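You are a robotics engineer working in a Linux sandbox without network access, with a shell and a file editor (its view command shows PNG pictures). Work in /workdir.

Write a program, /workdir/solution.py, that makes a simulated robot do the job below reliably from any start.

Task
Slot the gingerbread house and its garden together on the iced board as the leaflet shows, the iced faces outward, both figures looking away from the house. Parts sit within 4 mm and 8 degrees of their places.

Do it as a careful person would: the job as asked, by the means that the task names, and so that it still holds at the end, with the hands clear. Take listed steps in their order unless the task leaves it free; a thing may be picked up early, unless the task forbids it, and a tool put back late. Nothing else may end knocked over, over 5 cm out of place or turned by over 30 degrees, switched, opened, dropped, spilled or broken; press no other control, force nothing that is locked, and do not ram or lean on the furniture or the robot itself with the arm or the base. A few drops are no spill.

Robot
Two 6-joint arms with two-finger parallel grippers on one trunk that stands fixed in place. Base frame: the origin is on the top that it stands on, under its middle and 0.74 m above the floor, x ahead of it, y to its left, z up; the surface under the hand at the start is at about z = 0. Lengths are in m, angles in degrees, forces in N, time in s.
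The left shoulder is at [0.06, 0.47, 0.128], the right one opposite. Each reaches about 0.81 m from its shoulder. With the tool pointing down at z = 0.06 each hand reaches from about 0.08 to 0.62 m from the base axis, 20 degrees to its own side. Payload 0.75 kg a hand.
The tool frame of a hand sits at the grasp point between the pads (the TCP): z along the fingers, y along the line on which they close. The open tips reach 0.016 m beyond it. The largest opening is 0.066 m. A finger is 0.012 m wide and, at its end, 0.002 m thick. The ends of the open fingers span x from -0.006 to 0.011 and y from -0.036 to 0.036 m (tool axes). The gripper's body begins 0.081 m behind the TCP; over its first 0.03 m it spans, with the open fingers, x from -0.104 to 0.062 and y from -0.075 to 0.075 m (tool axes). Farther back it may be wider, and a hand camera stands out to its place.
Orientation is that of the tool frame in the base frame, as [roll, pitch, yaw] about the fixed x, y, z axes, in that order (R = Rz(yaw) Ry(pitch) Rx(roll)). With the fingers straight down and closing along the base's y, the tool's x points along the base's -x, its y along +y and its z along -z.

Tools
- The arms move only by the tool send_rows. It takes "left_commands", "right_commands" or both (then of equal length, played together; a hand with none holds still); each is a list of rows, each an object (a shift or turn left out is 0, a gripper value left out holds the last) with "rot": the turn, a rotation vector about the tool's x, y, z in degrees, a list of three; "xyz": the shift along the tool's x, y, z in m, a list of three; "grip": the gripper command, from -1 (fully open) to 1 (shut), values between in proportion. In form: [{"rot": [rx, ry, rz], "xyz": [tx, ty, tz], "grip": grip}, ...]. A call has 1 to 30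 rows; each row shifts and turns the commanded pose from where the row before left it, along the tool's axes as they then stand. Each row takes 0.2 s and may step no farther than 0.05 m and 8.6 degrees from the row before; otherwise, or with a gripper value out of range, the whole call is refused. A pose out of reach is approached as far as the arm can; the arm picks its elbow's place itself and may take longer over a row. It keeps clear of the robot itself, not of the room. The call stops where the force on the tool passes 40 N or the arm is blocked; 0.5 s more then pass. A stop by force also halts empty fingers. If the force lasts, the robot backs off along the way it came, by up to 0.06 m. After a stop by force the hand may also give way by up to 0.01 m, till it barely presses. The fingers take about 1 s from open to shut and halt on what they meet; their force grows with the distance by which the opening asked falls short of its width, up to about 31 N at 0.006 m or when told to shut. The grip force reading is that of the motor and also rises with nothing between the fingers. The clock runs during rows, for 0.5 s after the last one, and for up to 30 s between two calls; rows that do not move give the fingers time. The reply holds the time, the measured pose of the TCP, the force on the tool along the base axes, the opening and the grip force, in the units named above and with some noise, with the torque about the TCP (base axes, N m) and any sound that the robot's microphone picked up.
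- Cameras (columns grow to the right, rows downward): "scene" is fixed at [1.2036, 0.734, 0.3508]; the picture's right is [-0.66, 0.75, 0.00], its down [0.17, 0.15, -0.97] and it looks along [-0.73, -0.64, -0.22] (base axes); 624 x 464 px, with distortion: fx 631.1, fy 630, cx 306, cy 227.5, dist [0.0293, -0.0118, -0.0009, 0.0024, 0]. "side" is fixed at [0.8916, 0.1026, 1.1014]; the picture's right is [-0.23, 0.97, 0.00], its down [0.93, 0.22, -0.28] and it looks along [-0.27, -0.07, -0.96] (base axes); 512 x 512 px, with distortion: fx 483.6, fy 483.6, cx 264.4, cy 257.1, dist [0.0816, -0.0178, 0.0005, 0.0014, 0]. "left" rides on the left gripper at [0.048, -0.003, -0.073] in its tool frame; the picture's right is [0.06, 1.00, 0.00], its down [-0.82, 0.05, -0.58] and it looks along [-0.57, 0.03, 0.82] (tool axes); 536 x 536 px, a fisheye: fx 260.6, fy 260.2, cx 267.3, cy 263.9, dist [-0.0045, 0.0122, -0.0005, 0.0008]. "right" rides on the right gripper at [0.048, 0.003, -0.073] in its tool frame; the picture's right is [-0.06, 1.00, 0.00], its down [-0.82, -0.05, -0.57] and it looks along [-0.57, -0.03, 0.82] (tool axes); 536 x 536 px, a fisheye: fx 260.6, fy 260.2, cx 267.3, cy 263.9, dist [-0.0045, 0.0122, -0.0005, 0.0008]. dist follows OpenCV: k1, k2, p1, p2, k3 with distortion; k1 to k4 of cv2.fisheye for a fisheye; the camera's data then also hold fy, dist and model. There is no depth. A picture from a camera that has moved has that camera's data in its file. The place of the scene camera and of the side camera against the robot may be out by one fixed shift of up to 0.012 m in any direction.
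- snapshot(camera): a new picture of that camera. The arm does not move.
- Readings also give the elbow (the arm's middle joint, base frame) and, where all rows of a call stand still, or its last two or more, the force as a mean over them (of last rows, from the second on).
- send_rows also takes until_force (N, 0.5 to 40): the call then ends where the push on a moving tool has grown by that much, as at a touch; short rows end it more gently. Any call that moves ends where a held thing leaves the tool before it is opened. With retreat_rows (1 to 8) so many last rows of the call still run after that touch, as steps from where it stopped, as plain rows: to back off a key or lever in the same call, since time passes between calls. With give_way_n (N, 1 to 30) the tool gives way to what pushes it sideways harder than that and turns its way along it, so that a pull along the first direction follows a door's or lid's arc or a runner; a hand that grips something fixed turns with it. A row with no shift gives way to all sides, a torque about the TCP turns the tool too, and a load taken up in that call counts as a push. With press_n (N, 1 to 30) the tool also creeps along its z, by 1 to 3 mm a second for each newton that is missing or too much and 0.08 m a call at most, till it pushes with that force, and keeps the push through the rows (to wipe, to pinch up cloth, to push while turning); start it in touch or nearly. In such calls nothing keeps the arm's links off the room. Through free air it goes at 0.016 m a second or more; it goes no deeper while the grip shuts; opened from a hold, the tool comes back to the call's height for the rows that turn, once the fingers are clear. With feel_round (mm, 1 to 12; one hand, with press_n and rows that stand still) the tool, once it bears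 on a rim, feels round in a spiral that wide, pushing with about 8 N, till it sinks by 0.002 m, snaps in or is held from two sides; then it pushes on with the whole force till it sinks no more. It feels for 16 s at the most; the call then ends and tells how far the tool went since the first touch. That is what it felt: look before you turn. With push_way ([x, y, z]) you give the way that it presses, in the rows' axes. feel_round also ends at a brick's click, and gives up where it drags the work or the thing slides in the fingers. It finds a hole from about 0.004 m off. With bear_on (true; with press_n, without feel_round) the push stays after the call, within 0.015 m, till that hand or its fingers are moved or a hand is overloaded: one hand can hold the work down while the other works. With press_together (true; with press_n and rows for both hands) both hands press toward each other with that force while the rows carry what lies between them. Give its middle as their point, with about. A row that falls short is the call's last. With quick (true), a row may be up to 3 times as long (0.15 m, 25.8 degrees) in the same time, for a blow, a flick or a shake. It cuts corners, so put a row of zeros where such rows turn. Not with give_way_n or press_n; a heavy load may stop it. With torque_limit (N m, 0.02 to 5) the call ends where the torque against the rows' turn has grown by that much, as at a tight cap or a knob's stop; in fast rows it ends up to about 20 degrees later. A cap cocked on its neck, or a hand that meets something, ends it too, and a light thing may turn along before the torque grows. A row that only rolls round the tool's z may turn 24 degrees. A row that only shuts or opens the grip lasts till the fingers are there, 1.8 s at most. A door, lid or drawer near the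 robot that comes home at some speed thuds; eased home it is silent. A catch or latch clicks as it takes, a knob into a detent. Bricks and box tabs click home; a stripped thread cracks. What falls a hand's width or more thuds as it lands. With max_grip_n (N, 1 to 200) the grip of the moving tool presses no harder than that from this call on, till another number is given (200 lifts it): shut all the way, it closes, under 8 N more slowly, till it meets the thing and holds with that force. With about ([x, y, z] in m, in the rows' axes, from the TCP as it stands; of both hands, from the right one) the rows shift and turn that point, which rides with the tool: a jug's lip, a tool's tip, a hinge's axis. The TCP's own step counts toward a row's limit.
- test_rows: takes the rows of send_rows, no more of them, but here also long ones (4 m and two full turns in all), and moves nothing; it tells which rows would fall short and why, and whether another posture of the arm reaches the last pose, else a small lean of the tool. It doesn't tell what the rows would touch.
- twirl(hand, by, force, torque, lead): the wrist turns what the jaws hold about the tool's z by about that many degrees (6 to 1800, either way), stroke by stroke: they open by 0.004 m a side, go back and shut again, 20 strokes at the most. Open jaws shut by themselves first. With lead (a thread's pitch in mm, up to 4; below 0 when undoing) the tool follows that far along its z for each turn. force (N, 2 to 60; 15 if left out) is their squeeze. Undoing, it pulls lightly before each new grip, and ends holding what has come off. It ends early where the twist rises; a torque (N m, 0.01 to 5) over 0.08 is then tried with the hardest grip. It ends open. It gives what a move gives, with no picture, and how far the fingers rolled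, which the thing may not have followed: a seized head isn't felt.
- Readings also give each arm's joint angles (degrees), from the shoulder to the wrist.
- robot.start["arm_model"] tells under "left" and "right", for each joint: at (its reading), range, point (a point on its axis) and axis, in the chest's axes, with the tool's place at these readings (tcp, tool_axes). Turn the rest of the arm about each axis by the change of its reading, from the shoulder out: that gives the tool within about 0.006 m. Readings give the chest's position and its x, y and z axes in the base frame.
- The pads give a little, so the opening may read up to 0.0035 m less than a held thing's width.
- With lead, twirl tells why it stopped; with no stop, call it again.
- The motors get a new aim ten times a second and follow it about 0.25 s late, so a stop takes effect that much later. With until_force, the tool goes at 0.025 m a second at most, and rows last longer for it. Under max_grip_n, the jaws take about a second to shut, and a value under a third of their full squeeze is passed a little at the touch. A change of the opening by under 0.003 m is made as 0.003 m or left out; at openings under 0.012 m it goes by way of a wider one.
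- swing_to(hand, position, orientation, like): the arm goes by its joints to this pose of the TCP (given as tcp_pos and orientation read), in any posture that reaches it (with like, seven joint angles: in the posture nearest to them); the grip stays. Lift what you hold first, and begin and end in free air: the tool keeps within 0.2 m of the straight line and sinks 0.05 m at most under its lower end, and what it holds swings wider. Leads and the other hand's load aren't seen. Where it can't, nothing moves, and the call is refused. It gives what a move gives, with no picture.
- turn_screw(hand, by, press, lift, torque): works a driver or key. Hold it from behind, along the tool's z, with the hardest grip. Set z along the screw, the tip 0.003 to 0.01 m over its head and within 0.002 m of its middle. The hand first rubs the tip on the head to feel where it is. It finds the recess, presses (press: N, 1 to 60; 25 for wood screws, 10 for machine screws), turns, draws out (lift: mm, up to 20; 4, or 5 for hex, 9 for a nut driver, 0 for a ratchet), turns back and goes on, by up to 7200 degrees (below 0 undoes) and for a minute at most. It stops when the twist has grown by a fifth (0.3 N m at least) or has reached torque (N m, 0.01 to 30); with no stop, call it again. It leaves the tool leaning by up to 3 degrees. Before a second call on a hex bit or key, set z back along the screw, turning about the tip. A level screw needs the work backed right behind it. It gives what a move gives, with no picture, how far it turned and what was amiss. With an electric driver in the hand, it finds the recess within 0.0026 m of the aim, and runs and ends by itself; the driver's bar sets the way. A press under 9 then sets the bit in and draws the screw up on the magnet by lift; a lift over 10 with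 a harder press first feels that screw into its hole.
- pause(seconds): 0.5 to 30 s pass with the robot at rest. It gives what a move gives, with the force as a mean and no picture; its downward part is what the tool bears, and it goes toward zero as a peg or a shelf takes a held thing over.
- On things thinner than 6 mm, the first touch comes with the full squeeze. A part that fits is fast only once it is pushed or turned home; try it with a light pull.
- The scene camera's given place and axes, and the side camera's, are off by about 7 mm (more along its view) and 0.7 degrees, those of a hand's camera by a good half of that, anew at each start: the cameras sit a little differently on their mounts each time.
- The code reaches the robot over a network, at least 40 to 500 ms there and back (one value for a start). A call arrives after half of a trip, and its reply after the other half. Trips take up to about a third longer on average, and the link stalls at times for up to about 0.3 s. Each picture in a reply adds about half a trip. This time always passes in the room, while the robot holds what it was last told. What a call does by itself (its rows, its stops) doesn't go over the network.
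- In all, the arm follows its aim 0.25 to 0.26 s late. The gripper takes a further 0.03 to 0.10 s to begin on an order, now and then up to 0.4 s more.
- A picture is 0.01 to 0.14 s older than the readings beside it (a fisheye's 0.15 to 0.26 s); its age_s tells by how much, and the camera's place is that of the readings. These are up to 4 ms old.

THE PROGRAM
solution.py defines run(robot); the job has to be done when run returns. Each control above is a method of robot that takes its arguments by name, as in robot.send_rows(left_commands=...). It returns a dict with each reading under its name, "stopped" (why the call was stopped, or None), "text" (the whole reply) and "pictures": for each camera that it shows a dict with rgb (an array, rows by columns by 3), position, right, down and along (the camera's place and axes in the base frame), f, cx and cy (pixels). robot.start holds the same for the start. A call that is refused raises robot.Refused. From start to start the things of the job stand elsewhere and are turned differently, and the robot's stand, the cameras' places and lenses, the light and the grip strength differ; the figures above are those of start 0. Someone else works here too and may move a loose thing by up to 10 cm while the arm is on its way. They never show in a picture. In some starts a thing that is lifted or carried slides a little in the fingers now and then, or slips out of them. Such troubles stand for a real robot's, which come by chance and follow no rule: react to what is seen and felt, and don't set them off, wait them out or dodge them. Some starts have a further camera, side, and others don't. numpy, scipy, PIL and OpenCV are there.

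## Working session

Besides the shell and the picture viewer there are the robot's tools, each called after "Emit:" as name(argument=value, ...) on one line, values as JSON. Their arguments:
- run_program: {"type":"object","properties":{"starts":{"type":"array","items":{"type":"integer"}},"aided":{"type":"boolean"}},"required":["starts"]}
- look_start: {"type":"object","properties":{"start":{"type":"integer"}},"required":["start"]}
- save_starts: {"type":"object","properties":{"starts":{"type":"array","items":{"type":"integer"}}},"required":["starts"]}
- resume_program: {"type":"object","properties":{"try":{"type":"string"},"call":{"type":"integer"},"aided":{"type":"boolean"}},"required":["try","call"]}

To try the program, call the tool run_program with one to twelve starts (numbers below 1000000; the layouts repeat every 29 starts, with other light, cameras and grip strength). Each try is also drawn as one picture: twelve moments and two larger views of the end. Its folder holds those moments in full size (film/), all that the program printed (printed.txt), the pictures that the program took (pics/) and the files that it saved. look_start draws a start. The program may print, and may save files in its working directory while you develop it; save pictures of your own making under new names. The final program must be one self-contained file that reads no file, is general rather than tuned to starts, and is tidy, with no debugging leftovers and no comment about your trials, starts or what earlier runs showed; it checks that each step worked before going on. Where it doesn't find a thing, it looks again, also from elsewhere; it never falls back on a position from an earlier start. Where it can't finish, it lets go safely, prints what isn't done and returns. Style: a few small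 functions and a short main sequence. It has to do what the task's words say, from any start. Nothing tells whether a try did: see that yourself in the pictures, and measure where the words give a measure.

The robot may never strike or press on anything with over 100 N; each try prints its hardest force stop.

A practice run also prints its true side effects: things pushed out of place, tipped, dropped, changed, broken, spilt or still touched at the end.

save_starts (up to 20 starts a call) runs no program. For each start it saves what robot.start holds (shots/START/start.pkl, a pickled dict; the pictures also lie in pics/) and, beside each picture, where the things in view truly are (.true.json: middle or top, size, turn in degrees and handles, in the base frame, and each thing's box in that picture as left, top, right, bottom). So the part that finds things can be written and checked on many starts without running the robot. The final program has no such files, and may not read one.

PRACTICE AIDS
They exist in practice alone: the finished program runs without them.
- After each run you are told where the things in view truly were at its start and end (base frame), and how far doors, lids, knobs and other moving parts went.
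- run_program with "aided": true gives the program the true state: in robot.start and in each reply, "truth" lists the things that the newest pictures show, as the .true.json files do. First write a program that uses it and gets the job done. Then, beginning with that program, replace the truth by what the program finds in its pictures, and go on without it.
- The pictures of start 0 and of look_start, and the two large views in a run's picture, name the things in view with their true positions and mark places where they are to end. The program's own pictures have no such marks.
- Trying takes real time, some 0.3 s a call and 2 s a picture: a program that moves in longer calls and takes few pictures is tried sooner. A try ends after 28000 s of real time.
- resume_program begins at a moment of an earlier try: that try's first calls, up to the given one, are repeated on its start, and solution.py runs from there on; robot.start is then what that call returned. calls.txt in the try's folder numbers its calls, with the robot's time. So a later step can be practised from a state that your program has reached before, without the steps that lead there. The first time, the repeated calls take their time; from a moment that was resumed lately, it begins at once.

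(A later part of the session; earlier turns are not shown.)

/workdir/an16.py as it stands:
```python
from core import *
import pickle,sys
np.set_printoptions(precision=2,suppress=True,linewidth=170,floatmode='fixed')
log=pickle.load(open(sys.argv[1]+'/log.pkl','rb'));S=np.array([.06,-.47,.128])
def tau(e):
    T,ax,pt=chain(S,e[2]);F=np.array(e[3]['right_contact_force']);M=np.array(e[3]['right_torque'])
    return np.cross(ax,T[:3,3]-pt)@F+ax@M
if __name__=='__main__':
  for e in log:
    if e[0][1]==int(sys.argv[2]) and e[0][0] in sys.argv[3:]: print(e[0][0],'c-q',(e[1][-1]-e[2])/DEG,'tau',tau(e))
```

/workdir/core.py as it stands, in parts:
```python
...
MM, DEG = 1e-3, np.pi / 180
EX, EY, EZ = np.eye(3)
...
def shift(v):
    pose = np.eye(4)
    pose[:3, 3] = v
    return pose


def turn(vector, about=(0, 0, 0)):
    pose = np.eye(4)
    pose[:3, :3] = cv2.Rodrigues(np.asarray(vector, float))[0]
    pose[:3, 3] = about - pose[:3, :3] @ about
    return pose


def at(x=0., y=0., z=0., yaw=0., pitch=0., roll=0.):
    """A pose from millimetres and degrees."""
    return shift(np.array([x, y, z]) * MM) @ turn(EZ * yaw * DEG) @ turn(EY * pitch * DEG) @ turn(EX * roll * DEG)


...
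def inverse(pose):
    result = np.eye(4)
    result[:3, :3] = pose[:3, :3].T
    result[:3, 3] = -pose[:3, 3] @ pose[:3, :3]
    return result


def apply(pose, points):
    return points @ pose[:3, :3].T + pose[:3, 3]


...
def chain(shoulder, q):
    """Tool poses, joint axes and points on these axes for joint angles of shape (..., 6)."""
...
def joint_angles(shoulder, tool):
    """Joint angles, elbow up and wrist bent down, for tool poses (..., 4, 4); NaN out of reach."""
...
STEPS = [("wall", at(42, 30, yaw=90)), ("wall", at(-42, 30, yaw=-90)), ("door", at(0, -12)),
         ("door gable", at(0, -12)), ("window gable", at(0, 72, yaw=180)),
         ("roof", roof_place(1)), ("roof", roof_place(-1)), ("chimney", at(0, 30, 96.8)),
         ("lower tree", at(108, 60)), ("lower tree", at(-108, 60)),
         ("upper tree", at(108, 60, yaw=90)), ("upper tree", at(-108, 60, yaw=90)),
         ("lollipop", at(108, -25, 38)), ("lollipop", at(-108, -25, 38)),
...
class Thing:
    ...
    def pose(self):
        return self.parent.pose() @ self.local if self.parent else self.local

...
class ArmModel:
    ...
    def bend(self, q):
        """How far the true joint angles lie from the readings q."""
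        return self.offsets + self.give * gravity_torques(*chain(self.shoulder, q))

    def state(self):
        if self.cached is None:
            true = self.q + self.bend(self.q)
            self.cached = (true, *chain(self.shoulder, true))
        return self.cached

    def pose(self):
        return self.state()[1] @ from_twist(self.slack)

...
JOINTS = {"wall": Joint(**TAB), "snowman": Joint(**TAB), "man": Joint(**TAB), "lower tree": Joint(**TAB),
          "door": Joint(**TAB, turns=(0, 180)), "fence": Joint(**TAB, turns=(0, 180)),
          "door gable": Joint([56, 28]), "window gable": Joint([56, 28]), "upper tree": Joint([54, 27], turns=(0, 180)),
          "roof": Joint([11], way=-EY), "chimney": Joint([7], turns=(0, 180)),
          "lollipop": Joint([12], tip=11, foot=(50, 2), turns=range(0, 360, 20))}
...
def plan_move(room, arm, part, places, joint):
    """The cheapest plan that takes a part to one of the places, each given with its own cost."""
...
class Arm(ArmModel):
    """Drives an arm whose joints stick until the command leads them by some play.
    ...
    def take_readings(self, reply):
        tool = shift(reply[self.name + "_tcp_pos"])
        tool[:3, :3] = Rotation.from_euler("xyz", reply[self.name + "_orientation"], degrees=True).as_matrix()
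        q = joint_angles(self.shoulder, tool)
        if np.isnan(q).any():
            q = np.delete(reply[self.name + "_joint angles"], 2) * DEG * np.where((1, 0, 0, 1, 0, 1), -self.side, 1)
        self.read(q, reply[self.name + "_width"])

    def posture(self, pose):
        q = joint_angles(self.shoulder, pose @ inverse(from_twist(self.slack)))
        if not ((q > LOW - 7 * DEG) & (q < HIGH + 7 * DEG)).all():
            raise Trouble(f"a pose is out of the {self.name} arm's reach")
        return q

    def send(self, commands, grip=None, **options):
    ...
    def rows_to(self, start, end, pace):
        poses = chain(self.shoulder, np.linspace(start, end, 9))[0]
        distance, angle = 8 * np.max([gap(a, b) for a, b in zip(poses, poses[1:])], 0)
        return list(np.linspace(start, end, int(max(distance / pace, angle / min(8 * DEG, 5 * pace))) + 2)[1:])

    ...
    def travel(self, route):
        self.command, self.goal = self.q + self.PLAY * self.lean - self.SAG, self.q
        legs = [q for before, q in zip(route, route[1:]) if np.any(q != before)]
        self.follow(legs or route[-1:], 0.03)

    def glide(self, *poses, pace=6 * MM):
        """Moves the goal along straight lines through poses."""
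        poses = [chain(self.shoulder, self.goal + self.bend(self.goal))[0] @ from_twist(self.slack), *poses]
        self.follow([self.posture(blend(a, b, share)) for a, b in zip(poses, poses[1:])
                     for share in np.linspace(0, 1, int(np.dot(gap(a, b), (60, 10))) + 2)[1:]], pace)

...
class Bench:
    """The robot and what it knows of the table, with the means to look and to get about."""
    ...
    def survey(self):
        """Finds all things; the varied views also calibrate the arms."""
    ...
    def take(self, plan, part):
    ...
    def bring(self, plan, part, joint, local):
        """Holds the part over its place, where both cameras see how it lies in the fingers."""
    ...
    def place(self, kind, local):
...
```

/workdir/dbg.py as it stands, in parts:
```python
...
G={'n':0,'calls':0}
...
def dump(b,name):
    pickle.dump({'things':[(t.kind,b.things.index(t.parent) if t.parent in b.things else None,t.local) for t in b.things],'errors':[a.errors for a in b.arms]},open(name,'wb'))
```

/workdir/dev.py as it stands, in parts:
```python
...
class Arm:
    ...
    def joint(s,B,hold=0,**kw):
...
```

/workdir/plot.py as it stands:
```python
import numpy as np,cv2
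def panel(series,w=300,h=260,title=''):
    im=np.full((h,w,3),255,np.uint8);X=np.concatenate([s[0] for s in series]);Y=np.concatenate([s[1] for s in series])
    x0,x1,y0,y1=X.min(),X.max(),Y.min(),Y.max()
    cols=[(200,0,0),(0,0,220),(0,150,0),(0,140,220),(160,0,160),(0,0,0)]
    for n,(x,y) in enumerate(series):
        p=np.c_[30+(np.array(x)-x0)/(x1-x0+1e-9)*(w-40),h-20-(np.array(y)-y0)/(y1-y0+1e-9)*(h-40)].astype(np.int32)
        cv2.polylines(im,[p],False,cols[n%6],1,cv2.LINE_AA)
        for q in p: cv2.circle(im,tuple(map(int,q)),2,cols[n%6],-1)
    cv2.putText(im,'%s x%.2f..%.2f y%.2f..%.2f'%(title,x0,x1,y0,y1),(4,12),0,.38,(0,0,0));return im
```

```bash
cd /workdir; cat > an16b.py <<'EOF'
from an16 import *
np.set_printoptions(precision=1,suppress=True,linewidth=250,floatmode='fixed')
for n in (0,1):
  for tag in ('tiny','j4','z'):
    L=[e for e in log if e[0]==(tag,n)];B=turn(EZ*L[0][2][0])[:3,:3]
    d=np.array([(chain(S,e[2])[0]-chain(S,e[1][-1])[0])[:3,3]@B for e in L])/MM
    print(n,tag)
    for k in ((0,1,2) if tag=='z' else (2,)): print(' ','rtz'[k],' '.join('%.1f'%v for v in d[:,k]))
    if tag!='j4': print('  el',' '.join('%.1f'%e[3]['right_joint angles'][3] for e in L))
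EOF
python an16b.py runs/016_start3
```

```text
0 tiny
  z -4.1 -4.4 -4.5 -4.6 -2.7 -2.9 -2.9 -2.5 -2.4 -2.6 -2.7 -2.8 -3.0 -3.4 -6.6 -7.0 -7.3 -7.5 -7.8 -8.2
  el 37.8 37.8 37.8 37.8 37.3 37.3 37.0 36.9 36.8 36.8 36.8 36.7 36.7 36.8 37.3 37.4 37.5 37.5 37.5 37.6
0 j4
  z -9.3 -9.3 -9.2 -3.7 -3.8 -4.1 -4.8 -5.2 -8.6 -8.7 -6.8 -6.6 -5.9 -6.1 -6.2 -6.3 -6.4 -6.5 -3.7 -4.2 -4.3 -4.3 -7.9 -8.1 -8.0 -7.6 -7.6 -4.0 -3.8 -3.0
0 z
  r 1.1 2.0 2.1 2.5 2.3 2.6 2.5 2.8 3.0 2.9 2.6 2.2 1.9 2.0 2.2 1.8 1.1 0.5 1.5 0.9 1.3 1.2 0.8 1.4 1.3 0.8 1.1 1.2 1.4 1.6
  t -2.0 -2.1 -2.3 -2.1 -2.3 -2.4 -2.5 -2.6 -2.8 -2.6 -2.7 -2.5 -2.7 -2.6 -2.7 -2.6 -2.7 -2.4 -2.4 -2.4 -2.4 -2.4 -2.3 -2.2 -2.4 -2.4 -2.2 -2.4 -2.2 -2.3
  z -1.1 -5.1 -6.5 -7.7 -6.7 -9.6 -10.6 -8.9 -9.8 -12.4 -13.4 -15.6 -17.2 -15.1 -15.2 -17.7 -19.1 -20.3 -16.8 -17.9 -15.2 -14.5 -14.2 -10.9 -9.8 -11.4 -10.1 -7.6 -6.3 -3.2
  el 35.9 37.0 37.6 38.2 38.4 39.3 39.9 40.0 40.6 41.4 42.0 42.9 43.6 43.7 44.1 44.2 44.2 44.0 43.1 43.0 42.1 41.6 41.2 40.2 39.6 39.6 38.9 38.1 37.4 36.4
1 tiny
  z -13.4 -13.2 -13.0 -12.6 -12.3 -12.0 -11.6 -11.5 -11.4 -11.2 -11.0 -10.8 -10.5 -10.4 -10.2 -10.0 -9.5 -9.3 -9.1 -9.0
  el 69.5 69.6 69.6 69.6 69.6 69.6 69.6 69.6 69.7 69.7 69.7 69.7 69.7 69.7 69.7 69.7 69.8 69.8 69.8 69.8
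1 j4
  z -8.6 -8.3 -8.1 -8.3 -7.8 -7.7 -7.5 -7.4 -8.8 -8.5 -8.3 -7.9 -7.7 -7.6 -7.3 -7.1 -6.8 -6.6 -6.3 -5.8 -5.7 -5.3 -4.7 -4.9 -4.8 -4.9 -4.8 -4.6 -4.6 -4.6
1 z
  r -1.0 -1.2 -0.8 -0.3 -0.6 -0.8 -0.6 -0.9 0.0 -0.8 -1.3 -1.0 -1.1 -0.7 -1.4 -1.5 -2.3 -2.4 -2.6 -2.8 -2.0 -2.5 -2.6 -2.6 -2.2 -2.5 -3.0 -2.5 -3.2 -2.6
  t -1.7 -1.7 -1.7 -1.7 -1.7 -1.9 -1.9 -1.7 -1.9 -1.9 -1.9 -1.9 -2.0 -2.0 -2.2 -2.2 -1.8 -1.7 -1.7 -1.6 -1.5 -1.5 -1.5 -1.5 -1.5 -1.2 -1.4 -1.4 -1.3 -1.2
  z -3.1 -2.9 -2.6 -1.8 -2.9 -3.0 -1.5 -1.8 -0.6 -2.9 -2.8 -2.2 -2.5 -1.2 -2.5 -4.6 -6.7 -6.6 -7.3 -7.5 -6.1 -6.7 -7.3 -7.2 -7.6 -7.5 -8.5 -7.4 -8.5 -6.9
  el 69.7 70.1 70.4 70.6 71.2 71.6 71.7 72.2 72.4 73.2 73.6 73.8 74.3 74.4 75.0 75.1 75.0 74.7 74.4 74.0 73.4 73.2 72.9 72.5 72.2 71.8 71.6 71.1 70.9 70.3
```

```bash
cd /workdir; cat > solution.py <<'EOF'
import sys; sys.path.insert(0,'/workdir')
from core import *
import pickle
np.set_printoptions(precision=1,suppress=True,linewidth=170)
def run(robot):
    b=Bench(robot);log=[]
    for arm in b.arms:
        arm.glide(shift(np.maximum((0.33, 0, 0.27) - arm.pose()[:3, 3], 0) * (1, 0, 1)) @ arm.pose(), pace=0.03);arm.travel([arm.q, arm.rest])
    a=b.right
    def swing(q):
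        T=chain(a.shoulder,q)[0];r=robot.swing_to(hand='right',position=T[:3,3].tolist(),orientation=Rotation.from_matrix(T[:3,:3]).as_euler('xyz',degrees=True).tolist())
        a.take_readings(r);a.command=q;return r
    def err(q): return (chain(a.shoulder,a.q)[0]-chain(a.shoulder,q)[0])[:3,3]@turn(EZ*q[0])[:3,:3]/MM
    def show(tag,o):
        o=np.array(o);print(tag);[print('   ','rtz'[k],' '.join('%.1f'%v for v in o[:,k])) for k in range(3)]
    for q0 in (np.array([45,30,70,10,75,20])*DEG,np.array([44,40,52,15,80,20])*DEG,np.array([42,46,40,15,85,20])*DEG):
        swing(q0);T=chain(a.shoulder,q0)[0];print('=== elbow',q0[2]/DEG,T[:3,3])
        back=np.array([.5,-2.6,-1.6,.8,1.,.8])*DEG
        o=[]
        for i in range(8): swing(q0+back);swing(q0);o.append(err(q0))
        show('swing both',o);o=[]
        for i in range(8): swing(q0+back);a.send([q0+back*k for k in (.6,.3,.1,0)]);o.append(err(q0))
        show('swing, rows',o);o=[]
        for i in range(8): a.send([q0+back*k for k in (.5,1,1,.6,.3,.1,0)]);o.append(err(q0))
        show('rows',o);o=[]
        swing(q0+back);swing(q0)
        for i in range(12):
            q=joint_angles(a.shoulder,shift(-EZ*i*1.5*MM)@T);r=swing(q);o.append(err(q))
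        show('swing down 1.5',o)
    print(r['text'][:200])
EOF
```

```text
(no output)
```

Emit:
run_program(starts=[3])

```text
start 3: the program ran to its end; ended at 212 s after 169 calls; force stops 0; side effects: none; picture: runs/018_start3/film.png
truly, at the start (base frame, m): iced house board middle [0.473, 0.002, 0.009], turned 165.0 degrees; chocolate door middle [0.546, -0.223, 0.035], turned 90.0 degrees; door gable middle [0.38, -0.333, 0.058], turned 90.0 degrees; window gable middle [0.325, -0.333, 0.058], turned 90.0 degrees; gingerbread man middle [0.559, 0.274, 0.04], turned 82.0 degrees; sugar snowman middle [0.568, 0.343, 0.038], turned 82.0 degrees; gingerbread wall middle [0.435, -0.333, 0.043], turned 90.0 degrees; lower tree half middle [0.436, -0.218, 0.042], turned 90.0 degrees; upper tree half middle [0.381, -0.218, 0.047], turned 90.0 degrees; gingerbread fence middle [0.492, 0.303, 0.031], turned 82.0 degrees; gingerbread wall middle [0.49, -0.333, 0.043], turned 90.0 degrees; lower tree half middle [0.491, -0.218, 0.042], turned 90.0 degrees; upper tree half middle [0.326, -0.218, 0.047], turned 90.0 degrees; gingerbread fence middle [0.505, 0.402, 0.031], turned 82.0 degrees; gingerbread roof middle [0.42, 0.328, 0.05], turned 82.0 degrees; red lollipop middle [0.301, 0.259, 0.007], turned -173.0 degrees
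truly, at the end (base frame, m): iced house board middle [0.473, 0.002, 0.009], turned 165.0 degrees; chocolate door middle [0.546, -0.223, 0.035], turned 90.0 degrees; door gable middle [0.38, -0.333, 0.058], turned 90.0 degrees; window gable middle [0.325, -0.333, 0.058], turned 90.0 degrees; gingerbread man middle [0.559, 0.274, 0.04], turned 82.0 degrees; sugar snowman middle [0.568, 0.343, 0.038], turned 82.0 degrees; gingerbread wall middle [0.435, -0.333, 0.043], turned 90.0 degrees; lower tree half middle [0.436, -0.218, 0.042], turned 90.0 degrees; upper tree half middle [0.381, -0.218, 0.047], turned 90.0 degrees; gingerbread fence middle [0.492, 0.303, 0.031], turned 82.0 degrees; gingerbread wall middle [0.49, -0.333, 0.043], turned 90.0 degrees; lower tree half middle [0.491, -0.218, 0.042], turned 90.0 degrees; upper tree half middle [0.326, -0.218, 0.047], turned 90.0 degrees; gingerbread fence middle [0.505, 0.402, 0.031], turned 82.0 degrees; gingerbread roof middle [0.42, 0.328, 0.05], turned 82.0 degrees; red lollipop middle [0.301, 0.259, 0.007], turned -173.0 degrees
=== elbow 70.0 [ 0.4 -0.1  0.1]
swing both
    r -0.3 -0.4 -0.7 -0.7 -0.7 -0.6 -0.5 -0.4
    t 2.0 2.1 2.1 1.8 1.8 1.3 1.9 2.3
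    z -1.3 -1.5 -0.8 -1.5 -1.4 -1.4 -1.6 -1.4
swing, rows
    r -1.6 0.5 -0.0 -1.2 -0.4 -0.7 -1.1 -0.3
    t 1.6 1.3 1.8 1.6 1.5 1.3 0.9 1.1
    z -4.0 -1.7 -3.1 -2.6 -3.1 -3.4 -2.9 -4.5
rows
    r -0.6 -0.6 -0.7 -1.2 -0.6 -0.2 -0.9 -0.0
    t 2.0 1.6 0.4 1.2 0.3 1.1 0.3 1.3
    z -2.3 -2.3 -3.6 -4.4 -1.8 -3.6 -3.3 -2.9
swing down 1.5
    r -1.2 -0.6 -0.8 -1.2 -1.2 -1.2 -0.4 -0.2 -0.1 -0.2 -0.2 -0.1
    t 1.7 1.6 1.5 1.3 0.9 1.0 0.9 0.8 0.9 0.6 0.5 0.6
    z -3.4 -2.4 -2.8 -2.2 -2.7 -3.1 -2.0 -1.8 -1.6 -1.7 -1.8 -1.6
=== elbow 52.0 [ 0.4 -0.   0.1]
swing both
    r -0.6 -0.8 -0.5 -0.4 -1.0 -0.8 -0.8 -0.7
    t 1.9 2.2 1.9 2.2 2.0 2.3 1.7 2.0
    z -2.1 -4.0 -1.9 -2.5 -2.3 -4.3 -3.0 -2.5
swing, rows
    r -1.0 -1.0 -1.4 -1.2 -1.1 -1.7 -1.4 -0.9
    t 1.2 1.5 2.3 2.2 3.0 1.2 2.4 0.7
    z -2.6 -3.2 -4.3 -4.2 -4.4 -4.3 -5.1 -4.3
rows
    r -1.5 -1.9 -1.2 -1.0 -0.4 -0.2 -0.8 0.4
    t 1.9 1.3 1.8 2.2 2.3 2.2 1.4 1.9
    z -5.1 -6.2 -4.6 -6.0 -3.5 -2.7 -6.9 -3.5
swing down 1.5
    r -1.2 -1.2 -0.9 -0.9 -0.7 -0.7 -1.2 -1.2 -1.3 -1.0 -1.2 -0.9
    t 1.2 1.0 0.8 0.7 0.8 0.6 0.6 0.6 0.5 0.1 -0.1 0.2
    z -5.0 -3.8 -3.2 -4.2 -4.0 -3.7 -4.1 -4.7 -3.6 -3.8 -3.8 -3.7
=== elbow 40.0 [ 0.5 -0.   0.1]
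swing both
    r -0.6 -0.7 -1.1 -0.7 -0.9 -0.7 -0.6 -1.1
    t 2.5 1.6 1.2 2.0 1.7 2.1 1.9 1.8
    z -2.8 -2.8 -4.3 -5.4 -5.7 -2.8 -5.6 -9.2
swing, rows
    r -1.6 -1.3 -0.6 -0.9 -1.0 -0.6 -0.6 -1.2
    t 1.3 1.0 2.2 1.0 1.7 1.9 1.7 1.6
    z -9.5 -7.7 -5.3 -7.3 -4.0 -2.7 -6.7 -4.2
rows
    r -1.4 -1.0 -1.6 -1.0 -0.9 -0.8 -1.5 -1.4
    t 1.4 1.8 2.3 2.0 2.4 1.4 1.3 1.8
    z -5.6 -4.7 -5.8 -4.5 -3.2 -3.6 -7.9 -3.8
swing down 1.5
    r -0.8 -0.5 -1.0 -0.5 -1.4 -0.9 -0.9 -0.7 -0.7 -1.1 -0.8 -1.1
    t 2.0 2.0 1.7 1.7 1.6 1.4 1.3 1.3 1.2 0.9 1.0 0.4
    z -3.5 -3.9 -5.4 -4.7 -7.5 -6.7 -6.0 -5.7 -7.0 -8.2 -7.0 -8.7
time_s: 212.0
left_tcp_pos: [0.3801, 0.3705, 0.272]
left_orientation: [-179.3, 2.5, -179.7]
left_contact_force: [0.2, 0.3, -0.1]
left_torque: [0.0, -0.03, -0.01]
left_width: 0.0659
left_finger_force:
```

```bash
cd /workdir; cat > solution.py <<'EOF'
import sys; sys.path.insert(0,'/workdir')
from dbg import *
KP=np.array([43,265,227,10.4,37.1,10.4]);PLAY=Arm.PLAY;SAG=Arm.SAG
def run(robot):
    b=Bench(robot);G['looks']=0;b.survey()
    kind,local=STEPS[0];joint=JOINTS[kind]
    part=[t for t in b.things if t.kind=='wall'][0];a=b.right
    plan=plan_move(b.room,a,part,[(b.board.pose()@local,0)],joint);b.take(plan,part)
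    def swing(q):
        T=chain(a.shoulder,q)[0]
        try:
            r=robot.swing_to(hand='right',position=T[:3,3].tolist(),orientation=Rotation.from_matrix(T[:3,:3]).as_euler('xyz',degrees=True).tolist())
            a.take_readings(r);a.command=q
            if r['stopped']: print('swing stopped',r['stopped'])
        except robot.Refused as e:
            print('refused',str(e)[:150]);a.send([q])
    def reading(T): q=a.posture(T);return q-a.bend(q-a.bend(q))
    def rows(*qs,pace=5*MM,hold=0):
        cs=[a.command]
        for q in qs: cs+=a.rows_to(cs[-1],q,pace)
        a.send(cs[1:]+cs[-1:]*hold)
    for slot in (0,1):
        local=STEPS[slot][1]
        if slot: local=local@at(yaw=180)
        b.bring(plan,part,joint,local);place=b.board.pose()@local;spot=apply(part.local,joint.foot)
        print('slot',slot,'q',a.q/DEG,'y.radial %.2f'%(place[:3,1]@turn(EZ*a.q[0])[:3,0]))
        def hand(*s): return joint.pose(place,*s)@inverse(part.local)
        def where(tip):
            rel=inverse(place)@part.pose();e=joint.foot-EY*np.sign(tip)*joint.half;return (apply(rel,e)-e)/MM-(0,0,10)
        def offs(F):
            (_,_,axes,points),pose=a.state(),a.pose();t=np.cross(axes,apply(pose,spot)-points)@F/KP
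            return t+PLAY*np.tanh(2*t/PLAY)
        for strat in ('relax','wiggle'):
          for tip in (11,-20):
            for x0,y0 in ((0,1.5),(1.2,3),(-1.2,0.5),(0,2)):
                s=np.sign(tip);aside=(x0,s*y0)
                swing(reading(hand(30*MM,tip,aside)))
                q=reading(hand(18*MM,tip,aside));swing(q);bias=np.zeros(6)
                for i in range(2):
                    e=where(tip)-(x0,s*y0,0)
                    if np.hypot(*e[:2])<0.7: break
                    aside=(aside[0]-e[0],aside[1]-e[1]);swing(reading(hand((17-i)*MM,tip,aside)))
                o='%s tip %d want %.1f %.1f: hover %s'%(strat,tip,x0,y0,where(tip)*(1,s,1))
                far=-s*place[:3,1]
                if strat=='relax':
                    rows(reading(hand(7*MM,tip,aside)),pace=3*MM);o+=' press %s'%(where(tip)*(1,s,1))
                    q=a.q-SAG;rows(q+offs(far*1.0),hold=3);o+=' slide %s'%(where(tip)*(1,s,1))
                    rows(a.q-SAG+offs(far*1.0-EZ*4))
                else:
                    h=where(tip)[2];cs=[]
                    for k in range(14):
                        c=reading(hand((18-k*.9)*MM,tip,aside))+offs(far*(0.35+0.05*k)*(1 if k%2 else -0.5))*(1,0,0,1,1,1);cs+=[c,c]
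                    a.send(cs)
                print(o,'end',where(tip)*(1,s,1))
                rows(a.q-SAG,reading(hand(30*MM,tip,(0,0))),pace=8*MM)
EOF
```

```text
(no output)
```

Emit:
run_program(starts=[3])

```text
start 3: the program crashed; ended at 175 s after 103 calls; force stops 0; side effects: house wall1 is still touched; picture: runs/019_start3/film.png
truly, at the start (base frame, m): iced house board middle [0.473, 0.002, 0.009], turned 165.0 degrees; chocolate door middle [0.546, -0.223, 0.035], turned 90.0 degrees; door gable middle [0.38, -0.333, 0.058], turned 90.0 degrees; window gable middle [0.325, -0.333, 0.058], turned 90.0 degrees; gingerbread man middle [0.559, 0.274, 0.04], turned 82.0 degrees; sugar snowman middle [0.568, 0.343, 0.038], turned 82.0 degrees; gingerbread wall middle [0.435, -0.333, 0.043], turned 90.0 degrees; lower tree half middle [0.436, -0.218, 0.042], turned 90.0 degrees; upper tree half middle [0.381, -0.218, 0.047], turned 90.0 degrees; gingerbread fence middle [0.492, 0.303, 0.031], turned 82.0 degrees; gingerbread wall middle [0.49, -0.333, 0.043], turned 90.0 degrees; lower tree half middle [0.491, -0.218, 0.042], turned 90.0 degrees; upper tree half middle [0.326, -0.218, 0.047], turned 90.0 degrees; gingerbread fence middle [0.505, 0.402, 0.031], turned 82.0 degrees; gingerbread roof middle [0.42, 0.328, 0.05], turned 82.0 degrees; red lollipop middle [0.301, 0.259, 0.007], turned -173.0 degrees
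truly, at the end (base frame, m): iced house board middle [0.472, 0.001, 0.009], turned 166.0 degrees; chocolate door middle [0.546, -0.223, 0.035], turned 90.0 degrees; door gable middle [0.38, -0.333, 0.058], turned 90.0 degrees; window gable middle [0.325, -0.333, 0.058], turned 90.0 degrees; gingerbread man middle [0.559, 0.274, 0.04], turned 82.0 degrees; sugar snowman middle [0.568, 0.343, 0.038], turned 82.0 degrees; gingerbread wall middle [0.435, -0.333, 0.043], turned 90.0 degrees; lower tree half middle [0.436, -0.218, 0.042], turned 90.0 degrees; upper tree half middle [0.381, -0.218, 0.047], turned 90.0 degrees; gingerbread fence middle [0.492, 0.303, 0.031], turned 82.0 degrees; gingerbread wall middle [0.433, -0.021, 0.056], turned -105.0 degrees; lower tree half middle [0.491, -0.218, 0.042], turned 90.0 degrees; upper tree half middle [0.326, -0.218, 0.047], turned 90.0 degrees; gingerbread fence middle [0.505, 0.402, 0.031], turned 82.0 degrees; gingerbread roof middle [0.42, 0.328, 0.05], turned 82.0 degrees; red lollipop middle [0.301, 0.259, 0.007], turned -173.0 degrees
TAKE wall right cost 0.1 width 6 lean 15 tip 11 grasp at [-2.  0. 53.] calls 20
slot 0 q [ 53.6  33.8  65.8  -5.   63.4 -20.9] y.radial 0.38
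relax tip 11 want 0.0 1.5: hover [ 1.9  1.  -3.3] press [-1.6  2.5 -3.9] slide [-1.8 -0.1 -4.6] end [  1.2  -4.  -12.3]
relax tip 11 want 1.2 3.0: hover [ 0.8  3.3 -5.9] press [-1.2  5.4 -8.6] slide [-0.6  2.7 -9.6] end [  0.3  -1.  -13.1]
relax tip 11 want -1.2 0.5: hover [-1.2  0.9 -5.8] press [-5.1  2.4 -6.5] slide [-5.5 -0.1 -8. ] end [ -3.1  -4.7 -12.9]
relax tip 11 want 0.0 2.0: hover [-0.2  2.1 -5.7] press [-1.9  4.5 -7.2] slide [ 0.1  1.1 -9.4] end [  1.1  -2.9 -13.2]
relax tip -20 want 0.0 1.5: hover [-1.1 -0.1 -3. ] press [-1.9 -0.6 -3.6] slide [-0.3 -6.7 -3.4] end [  1.3 -11.2  -4.9]
relax tip -20 want 1.2 3.0: hover [ 0.3  3.2 -2.7] press [ 0.   2.2 -6.1] slide [ 0.6  0.9 -7.5] end [ 1.3 -2.2 -9.9]
Traceback (most recent call last):
  File "solution.py", line 37, in run
    swing(reading(hand(30*MM,tip,aside)))
          ~~~~~~~^^^^^^^^^^^^^^^^^^^^^^^
  File "solution.py", line 17, in reading
    def reading(T): q=a.posture(T);return q-a.bend(q-a.bend(q))
                      ~~~~~~~~~^^^
  File "/workdir/core.py", line 1120, in posture
    raise Trouble(f"a pose is out of the {self.name} arm's reach")
core.Trouble: a pose is out of the right arm's reach
```

```bash
cd /workdir; sed 's/  */ /g' runs/019_start3/printed.txt | head -24
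```

```text
TAKE wall right cost 0.1 width 6 lean 15 tip 11 grasp at [-2. 0. 53.] calls 20
slot 0 q [ 53.6 33.8 65.8 -5. 63.4 -20.9] y.radial 0.38
relax tip 11 want 0.0 1.5: hover [ 1.9 1. -3.3] press [-1.6 2.5 -3.9] slide [-1.8 -0.1 -4.6] end [ 1.2 -4. -12.3]
relax tip 11 want 1.2 3.0: hover [ 0.8 3.3 -5.9] press [-1.2 5.4 -8.6] slide [-0.6 2.7 -9.6] end [ 0.3 -1. -13.1]
relax tip 11 want -1.2 0.5: hover [-1.2 0.9 -5.8] press [-5.1 2.4 -6.5] slide [-5.5 -0.1 -8. ] end [ -3.1 -4.7 -12.9]
relax tip 11 want 0.0 2.0: hover [-0.2 2.1 -5.7] press [-1.9 4.5 -7.2] slide [ 0.1 1.1 -9.4] end [ 1.1 -2.9 -13.2]
relax tip -20 want 0.0 1.5: hover [-1.1 -0.1 -3. ] press [-1.9 -0.6 -3.6] slide [-0.3 -6.7 -3.4] end [ 1.3 -11.2 -4.9]
relax tip -20 want 1.2 3.0: hover [ 0.3 3.2 -2.7] press [ 0. 2.2 -6.1] slide [ 0.6 0.9 -7.5] end [ 1.3 -2.2 -9.9]
Traceback (most recent call last):
 File "solution.py", line 37, in run
 swing(reading(hand(30*MM,tip,aside)))
 ~~~~~~~^^^^^^^^^^^^^^^^^^^^^^^
 File "solution.py", line 17, in reading
 def reading(T): q=a.posture(T);return q-a.bend(q-a.bend(q))
 ~~~~~~~~~^^^
 File "/workdir/core.py", line 1120, in posture
 raise Trouble(f"a pose is out of the {self.name} arm's reach")
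core.Trouble: a pose is out of the right arm's reach
```

```bash
cd /workdir; cp solution.py sol_tab.py; cat > solution.py <<'EOF'
import sys; sys.path.insert(0,'/workdir')
from core import *
import pickle
def run(robot):
    b=Bench(robot);log=[]
    for arm in b.arms:
        arm.glide(shift(np.maximum((0.33, 0, 0.27) - arm.pose()[:3, 3], 0) * (1, 0, 1)) @ arm.pose(), pace=0.03);arm.travel([arm.q, arm.rest])
    a=b.right
    def swing(q,tag):
        T=chain(a.shoulder,q)[0];r=robot.swing_to(hand='right',position=T[:3,3].tolist(),orientation=Rotation.from_matrix(T[:3,:3]).as_euler('xyz',degrees=True).tolist())
        a.take_readings(r);log.append((tag,q,a.q,{k:v for k,v in r.items() if k!='pictures'}))
    d=np.array([.07,.35,.2,.1,.12,.1])*DEG
    for n,q0 in enumerate((np.array([25,5,100,10,60,20])*DEG,np.array([45,28,70,10,75,20])*DEG,np.array([42,42,42,15,85,20])*DEG)):
        for k in list(range(0,9))+list(range(7,-9,-1))+list(range(-7,9))+list(range(7,-1,-1)): swing(q0+d*k,n)
        for i in range(5): swing(q0,n)
    pickle.dump(log,open('log.pkl','wb'))
EOF
cat > an20.py <<'EOF'
from core import *
from plot import panel
import pickle,sys
logs=[pickle.load(open(f+'/log.pkl','rb')) for f in sys.argv[1:]];P={}
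for n in range(3):
    for j in range(6):
        S=[]
        for log in logs:
            L=[e for e in log if e[0]==n];c=np.array([e[1] for e in L])/DEG;q=np.array([e[2] for e in L])/DEG
            S.append((c[:,j]-c[0,j],(q-c)[:,j]))
        P[n,j]=panel(S,260,240,'j%d'%j)
cv2.imwrite('w/stair.png',np.vstack([np.hstack([P[n,j] for j in range(6)]) for n in range(3)]))
EOF
```

```text
(no output)
```

Emit:
run_program(starts=[3,40])

```text
start 3: the program ran to its end; ended at 163 s after 166 calls; force stops 0; side effects: none; picture: runs/020_start3/film.png
truly, at the start (base frame, m): iced house board middle [0.473, 0.002, 0.009], turned 165.0 degrees; chocolate door middle [0.546, -0.223, 0.035], turned 90.0 degrees; door gable middle [0.38, -0.333, 0.058], turned 90.0 degrees; window gable middle [0.325, -0.333, 0.058], turned 90.0 degrees; gingerbread man middle [0.559, 0.274, 0.04], turned 82.0 degrees; sugar snowman middle [0.568, 0.343, 0.038], turned 82.0 degrees; gingerbread wall middle [0.435, -0.333, 0.043], turned 90.0 degrees; lower tree half middle [0.436, -0.218, 0.042], turned 90.0 degrees; upper tree half middle [0.381, -0.218, 0.047], turned 90.0 degrees; gingerbread fence middle [0.492, 0.303, 0.031], turned 82.0 degrees; gingerbread wall middle [0.49, -0.333, 0.043], turned 90.0 degrees; lower tree half middle [0.491, -0.218, 0.042], turned 90.0 degrees; upper tree half middle [0.326, -0.218, 0.047], turned 90.0 degrees; gingerbread fence middle [0.505, 0.402, 0.031], turned 82.0 degrees; gingerbread roof middle [0.42, 0.328, 0.05], turned 82.0 degrees; red lollipop middle [0.301, 0.259, 0.007], turned -173.0 degrees
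truly, at the end (base frame, m): iced house board middle [0.473, 0.002, 0.009], turned 165.0 degrees; chocolate door middle [0.546, -0.223, 0.035], turned 90.0 degrees; door gable middle [0.38, -0.333, 0.058], turned 90.0 degrees; window gable middle [0.325, -0.333, 0.058], turned 90.0 degrees; gingerbread man middle [0.559, 0.274, 0.04], turned 82.0 degrees; sugar snowman middle [0.568, 0.343, 0.038], turned 82.0 degrees; gingerbread wall middle [0.435, -0.333, 0.043], turned 90.0 degrees; lower tree half middle [0.436, -0.218, 0.042], turned 90.0 degrees; upper tree half middle [0.381, -0.218, 0.047], turned 90.0 degrees; gingerbread fence middle [0.492, 0.303, 0.031], turned 82.0 degrees; gingerbread wall middle [0.49, -0.333, 0.043], turned 90.0 degrees; lower tree half middle [0.491, -0.218, 0.042], turned 90.0 degrees; upper tree half middle [0.326, -0.218, 0.047], turned 90.0 degrees; gingerbread fence middle [0.505, 0.402, 0.031], turned 82.0 degrees; gingerbread roof middle [0.42, 0.328, 0.05], turned 82.0 degrees; red lollipop middle [0.301, 0.259, 0.007], turned -173.0 degrees

start 40: the program ran to its end; ended at 136 s after 166 calls; force stops 0; side effects: none; picture: runs/020_start40/film.png
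truly, at the start (base frame, m): iced house board middle [0.508, 0.02, 0.009], turned -133.0 degrees; chocolate door middle [0.618, -0.242, 0.035], turned 86.0 degrees; door gable middle [0.445, -0.339, 0.058], turned 86.0 degrees; window gable middle [0.39, -0.335, 0.058], turned 86.0 degrees; gingerbread man middle [0.61, 0.265, 0.04], turned 93.0 degrees; sugar snowman middle [0.606, 0.335, 0.038], turned 93.0 degrees; gingerbread wall middle [0.5, -0.343, 0.043], turned 86.0 degrees; lower tree half middle [0.509, -0.229, 0.042], turned 86.0 degrees; upper tree half middle [0.454, -0.225, 0.047], turned 86.0 degrees; gingerbread fence middle [0.539, 0.282, 0.031], turned 93.0 degrees; gingerbread wall middle [0.555, -0.347, 0.043], turned 86.0 degrees; lower tree half middle [0.563, -0.233, 0.042], turned 86.0 degrees; upper tree half middle [0.399, -0.221, 0.047], turned 86.0 degrees; gingerbread fence middle [0.534, 0.382, 0.031], turned 93.0 degrees; gingerbread roof middle [0.463, 0.293, 0.05], turned 93.0 degrees; red lollipop middle [0.651, 0.443, 0.007], turned -120.0 degrees
truly, at the end (base frame, m): iced house board middle [0.508, 0.02, 0.009], turned -133.0 degrees; chocolate door middle [0.618, -0.242, 0.035], turned 86.0 degrees; door gable middle [0.445, -0.339, 0.058], turned 86.0 degrees; window gable middle [0.39, -0.335, 0.058], turned 86.0 degrees; gingerbread man middle [0.61, 0.265, 0.04], turned 93.0 degrees; sugar snowman middle [0.606, 0.335, 0.038], turned 93.0 degrees; gingerbread wall middle [0.5, -0.343, 0.043], turned 86.0 degrees; lower tree half middle [0.509, -0.229, 0.042], turned 86.0 degrees; upper tree half middle [0.454, -0.225, 0.047], turned 86.0 degrees; gingerbread fence middle [0.539, 0.282, 0.031], turned 93.0 degrees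; gingerbread wall middle [0.555, -0.347, 0.043], turned 86.0 degrees; lower tree half middle [0.563, -0.233, 0.042], turned 86.0 degrees; upper tree half middle [0.399, -0.221, 0.047], turned 86.0 degrees; gingerbread fence middle [0.534, 0.382, 0.031], turned 93.0 degrees; gingerbread roof middle [0.463, 0.293, 0.05], turned 93.0 degrees; red lollipop middle [0.651, 0.443, 0.007], turned -120.0 degrees
```

```bash
cd /workdir; python an20.py runs/020*
```

```text
(no output)
```

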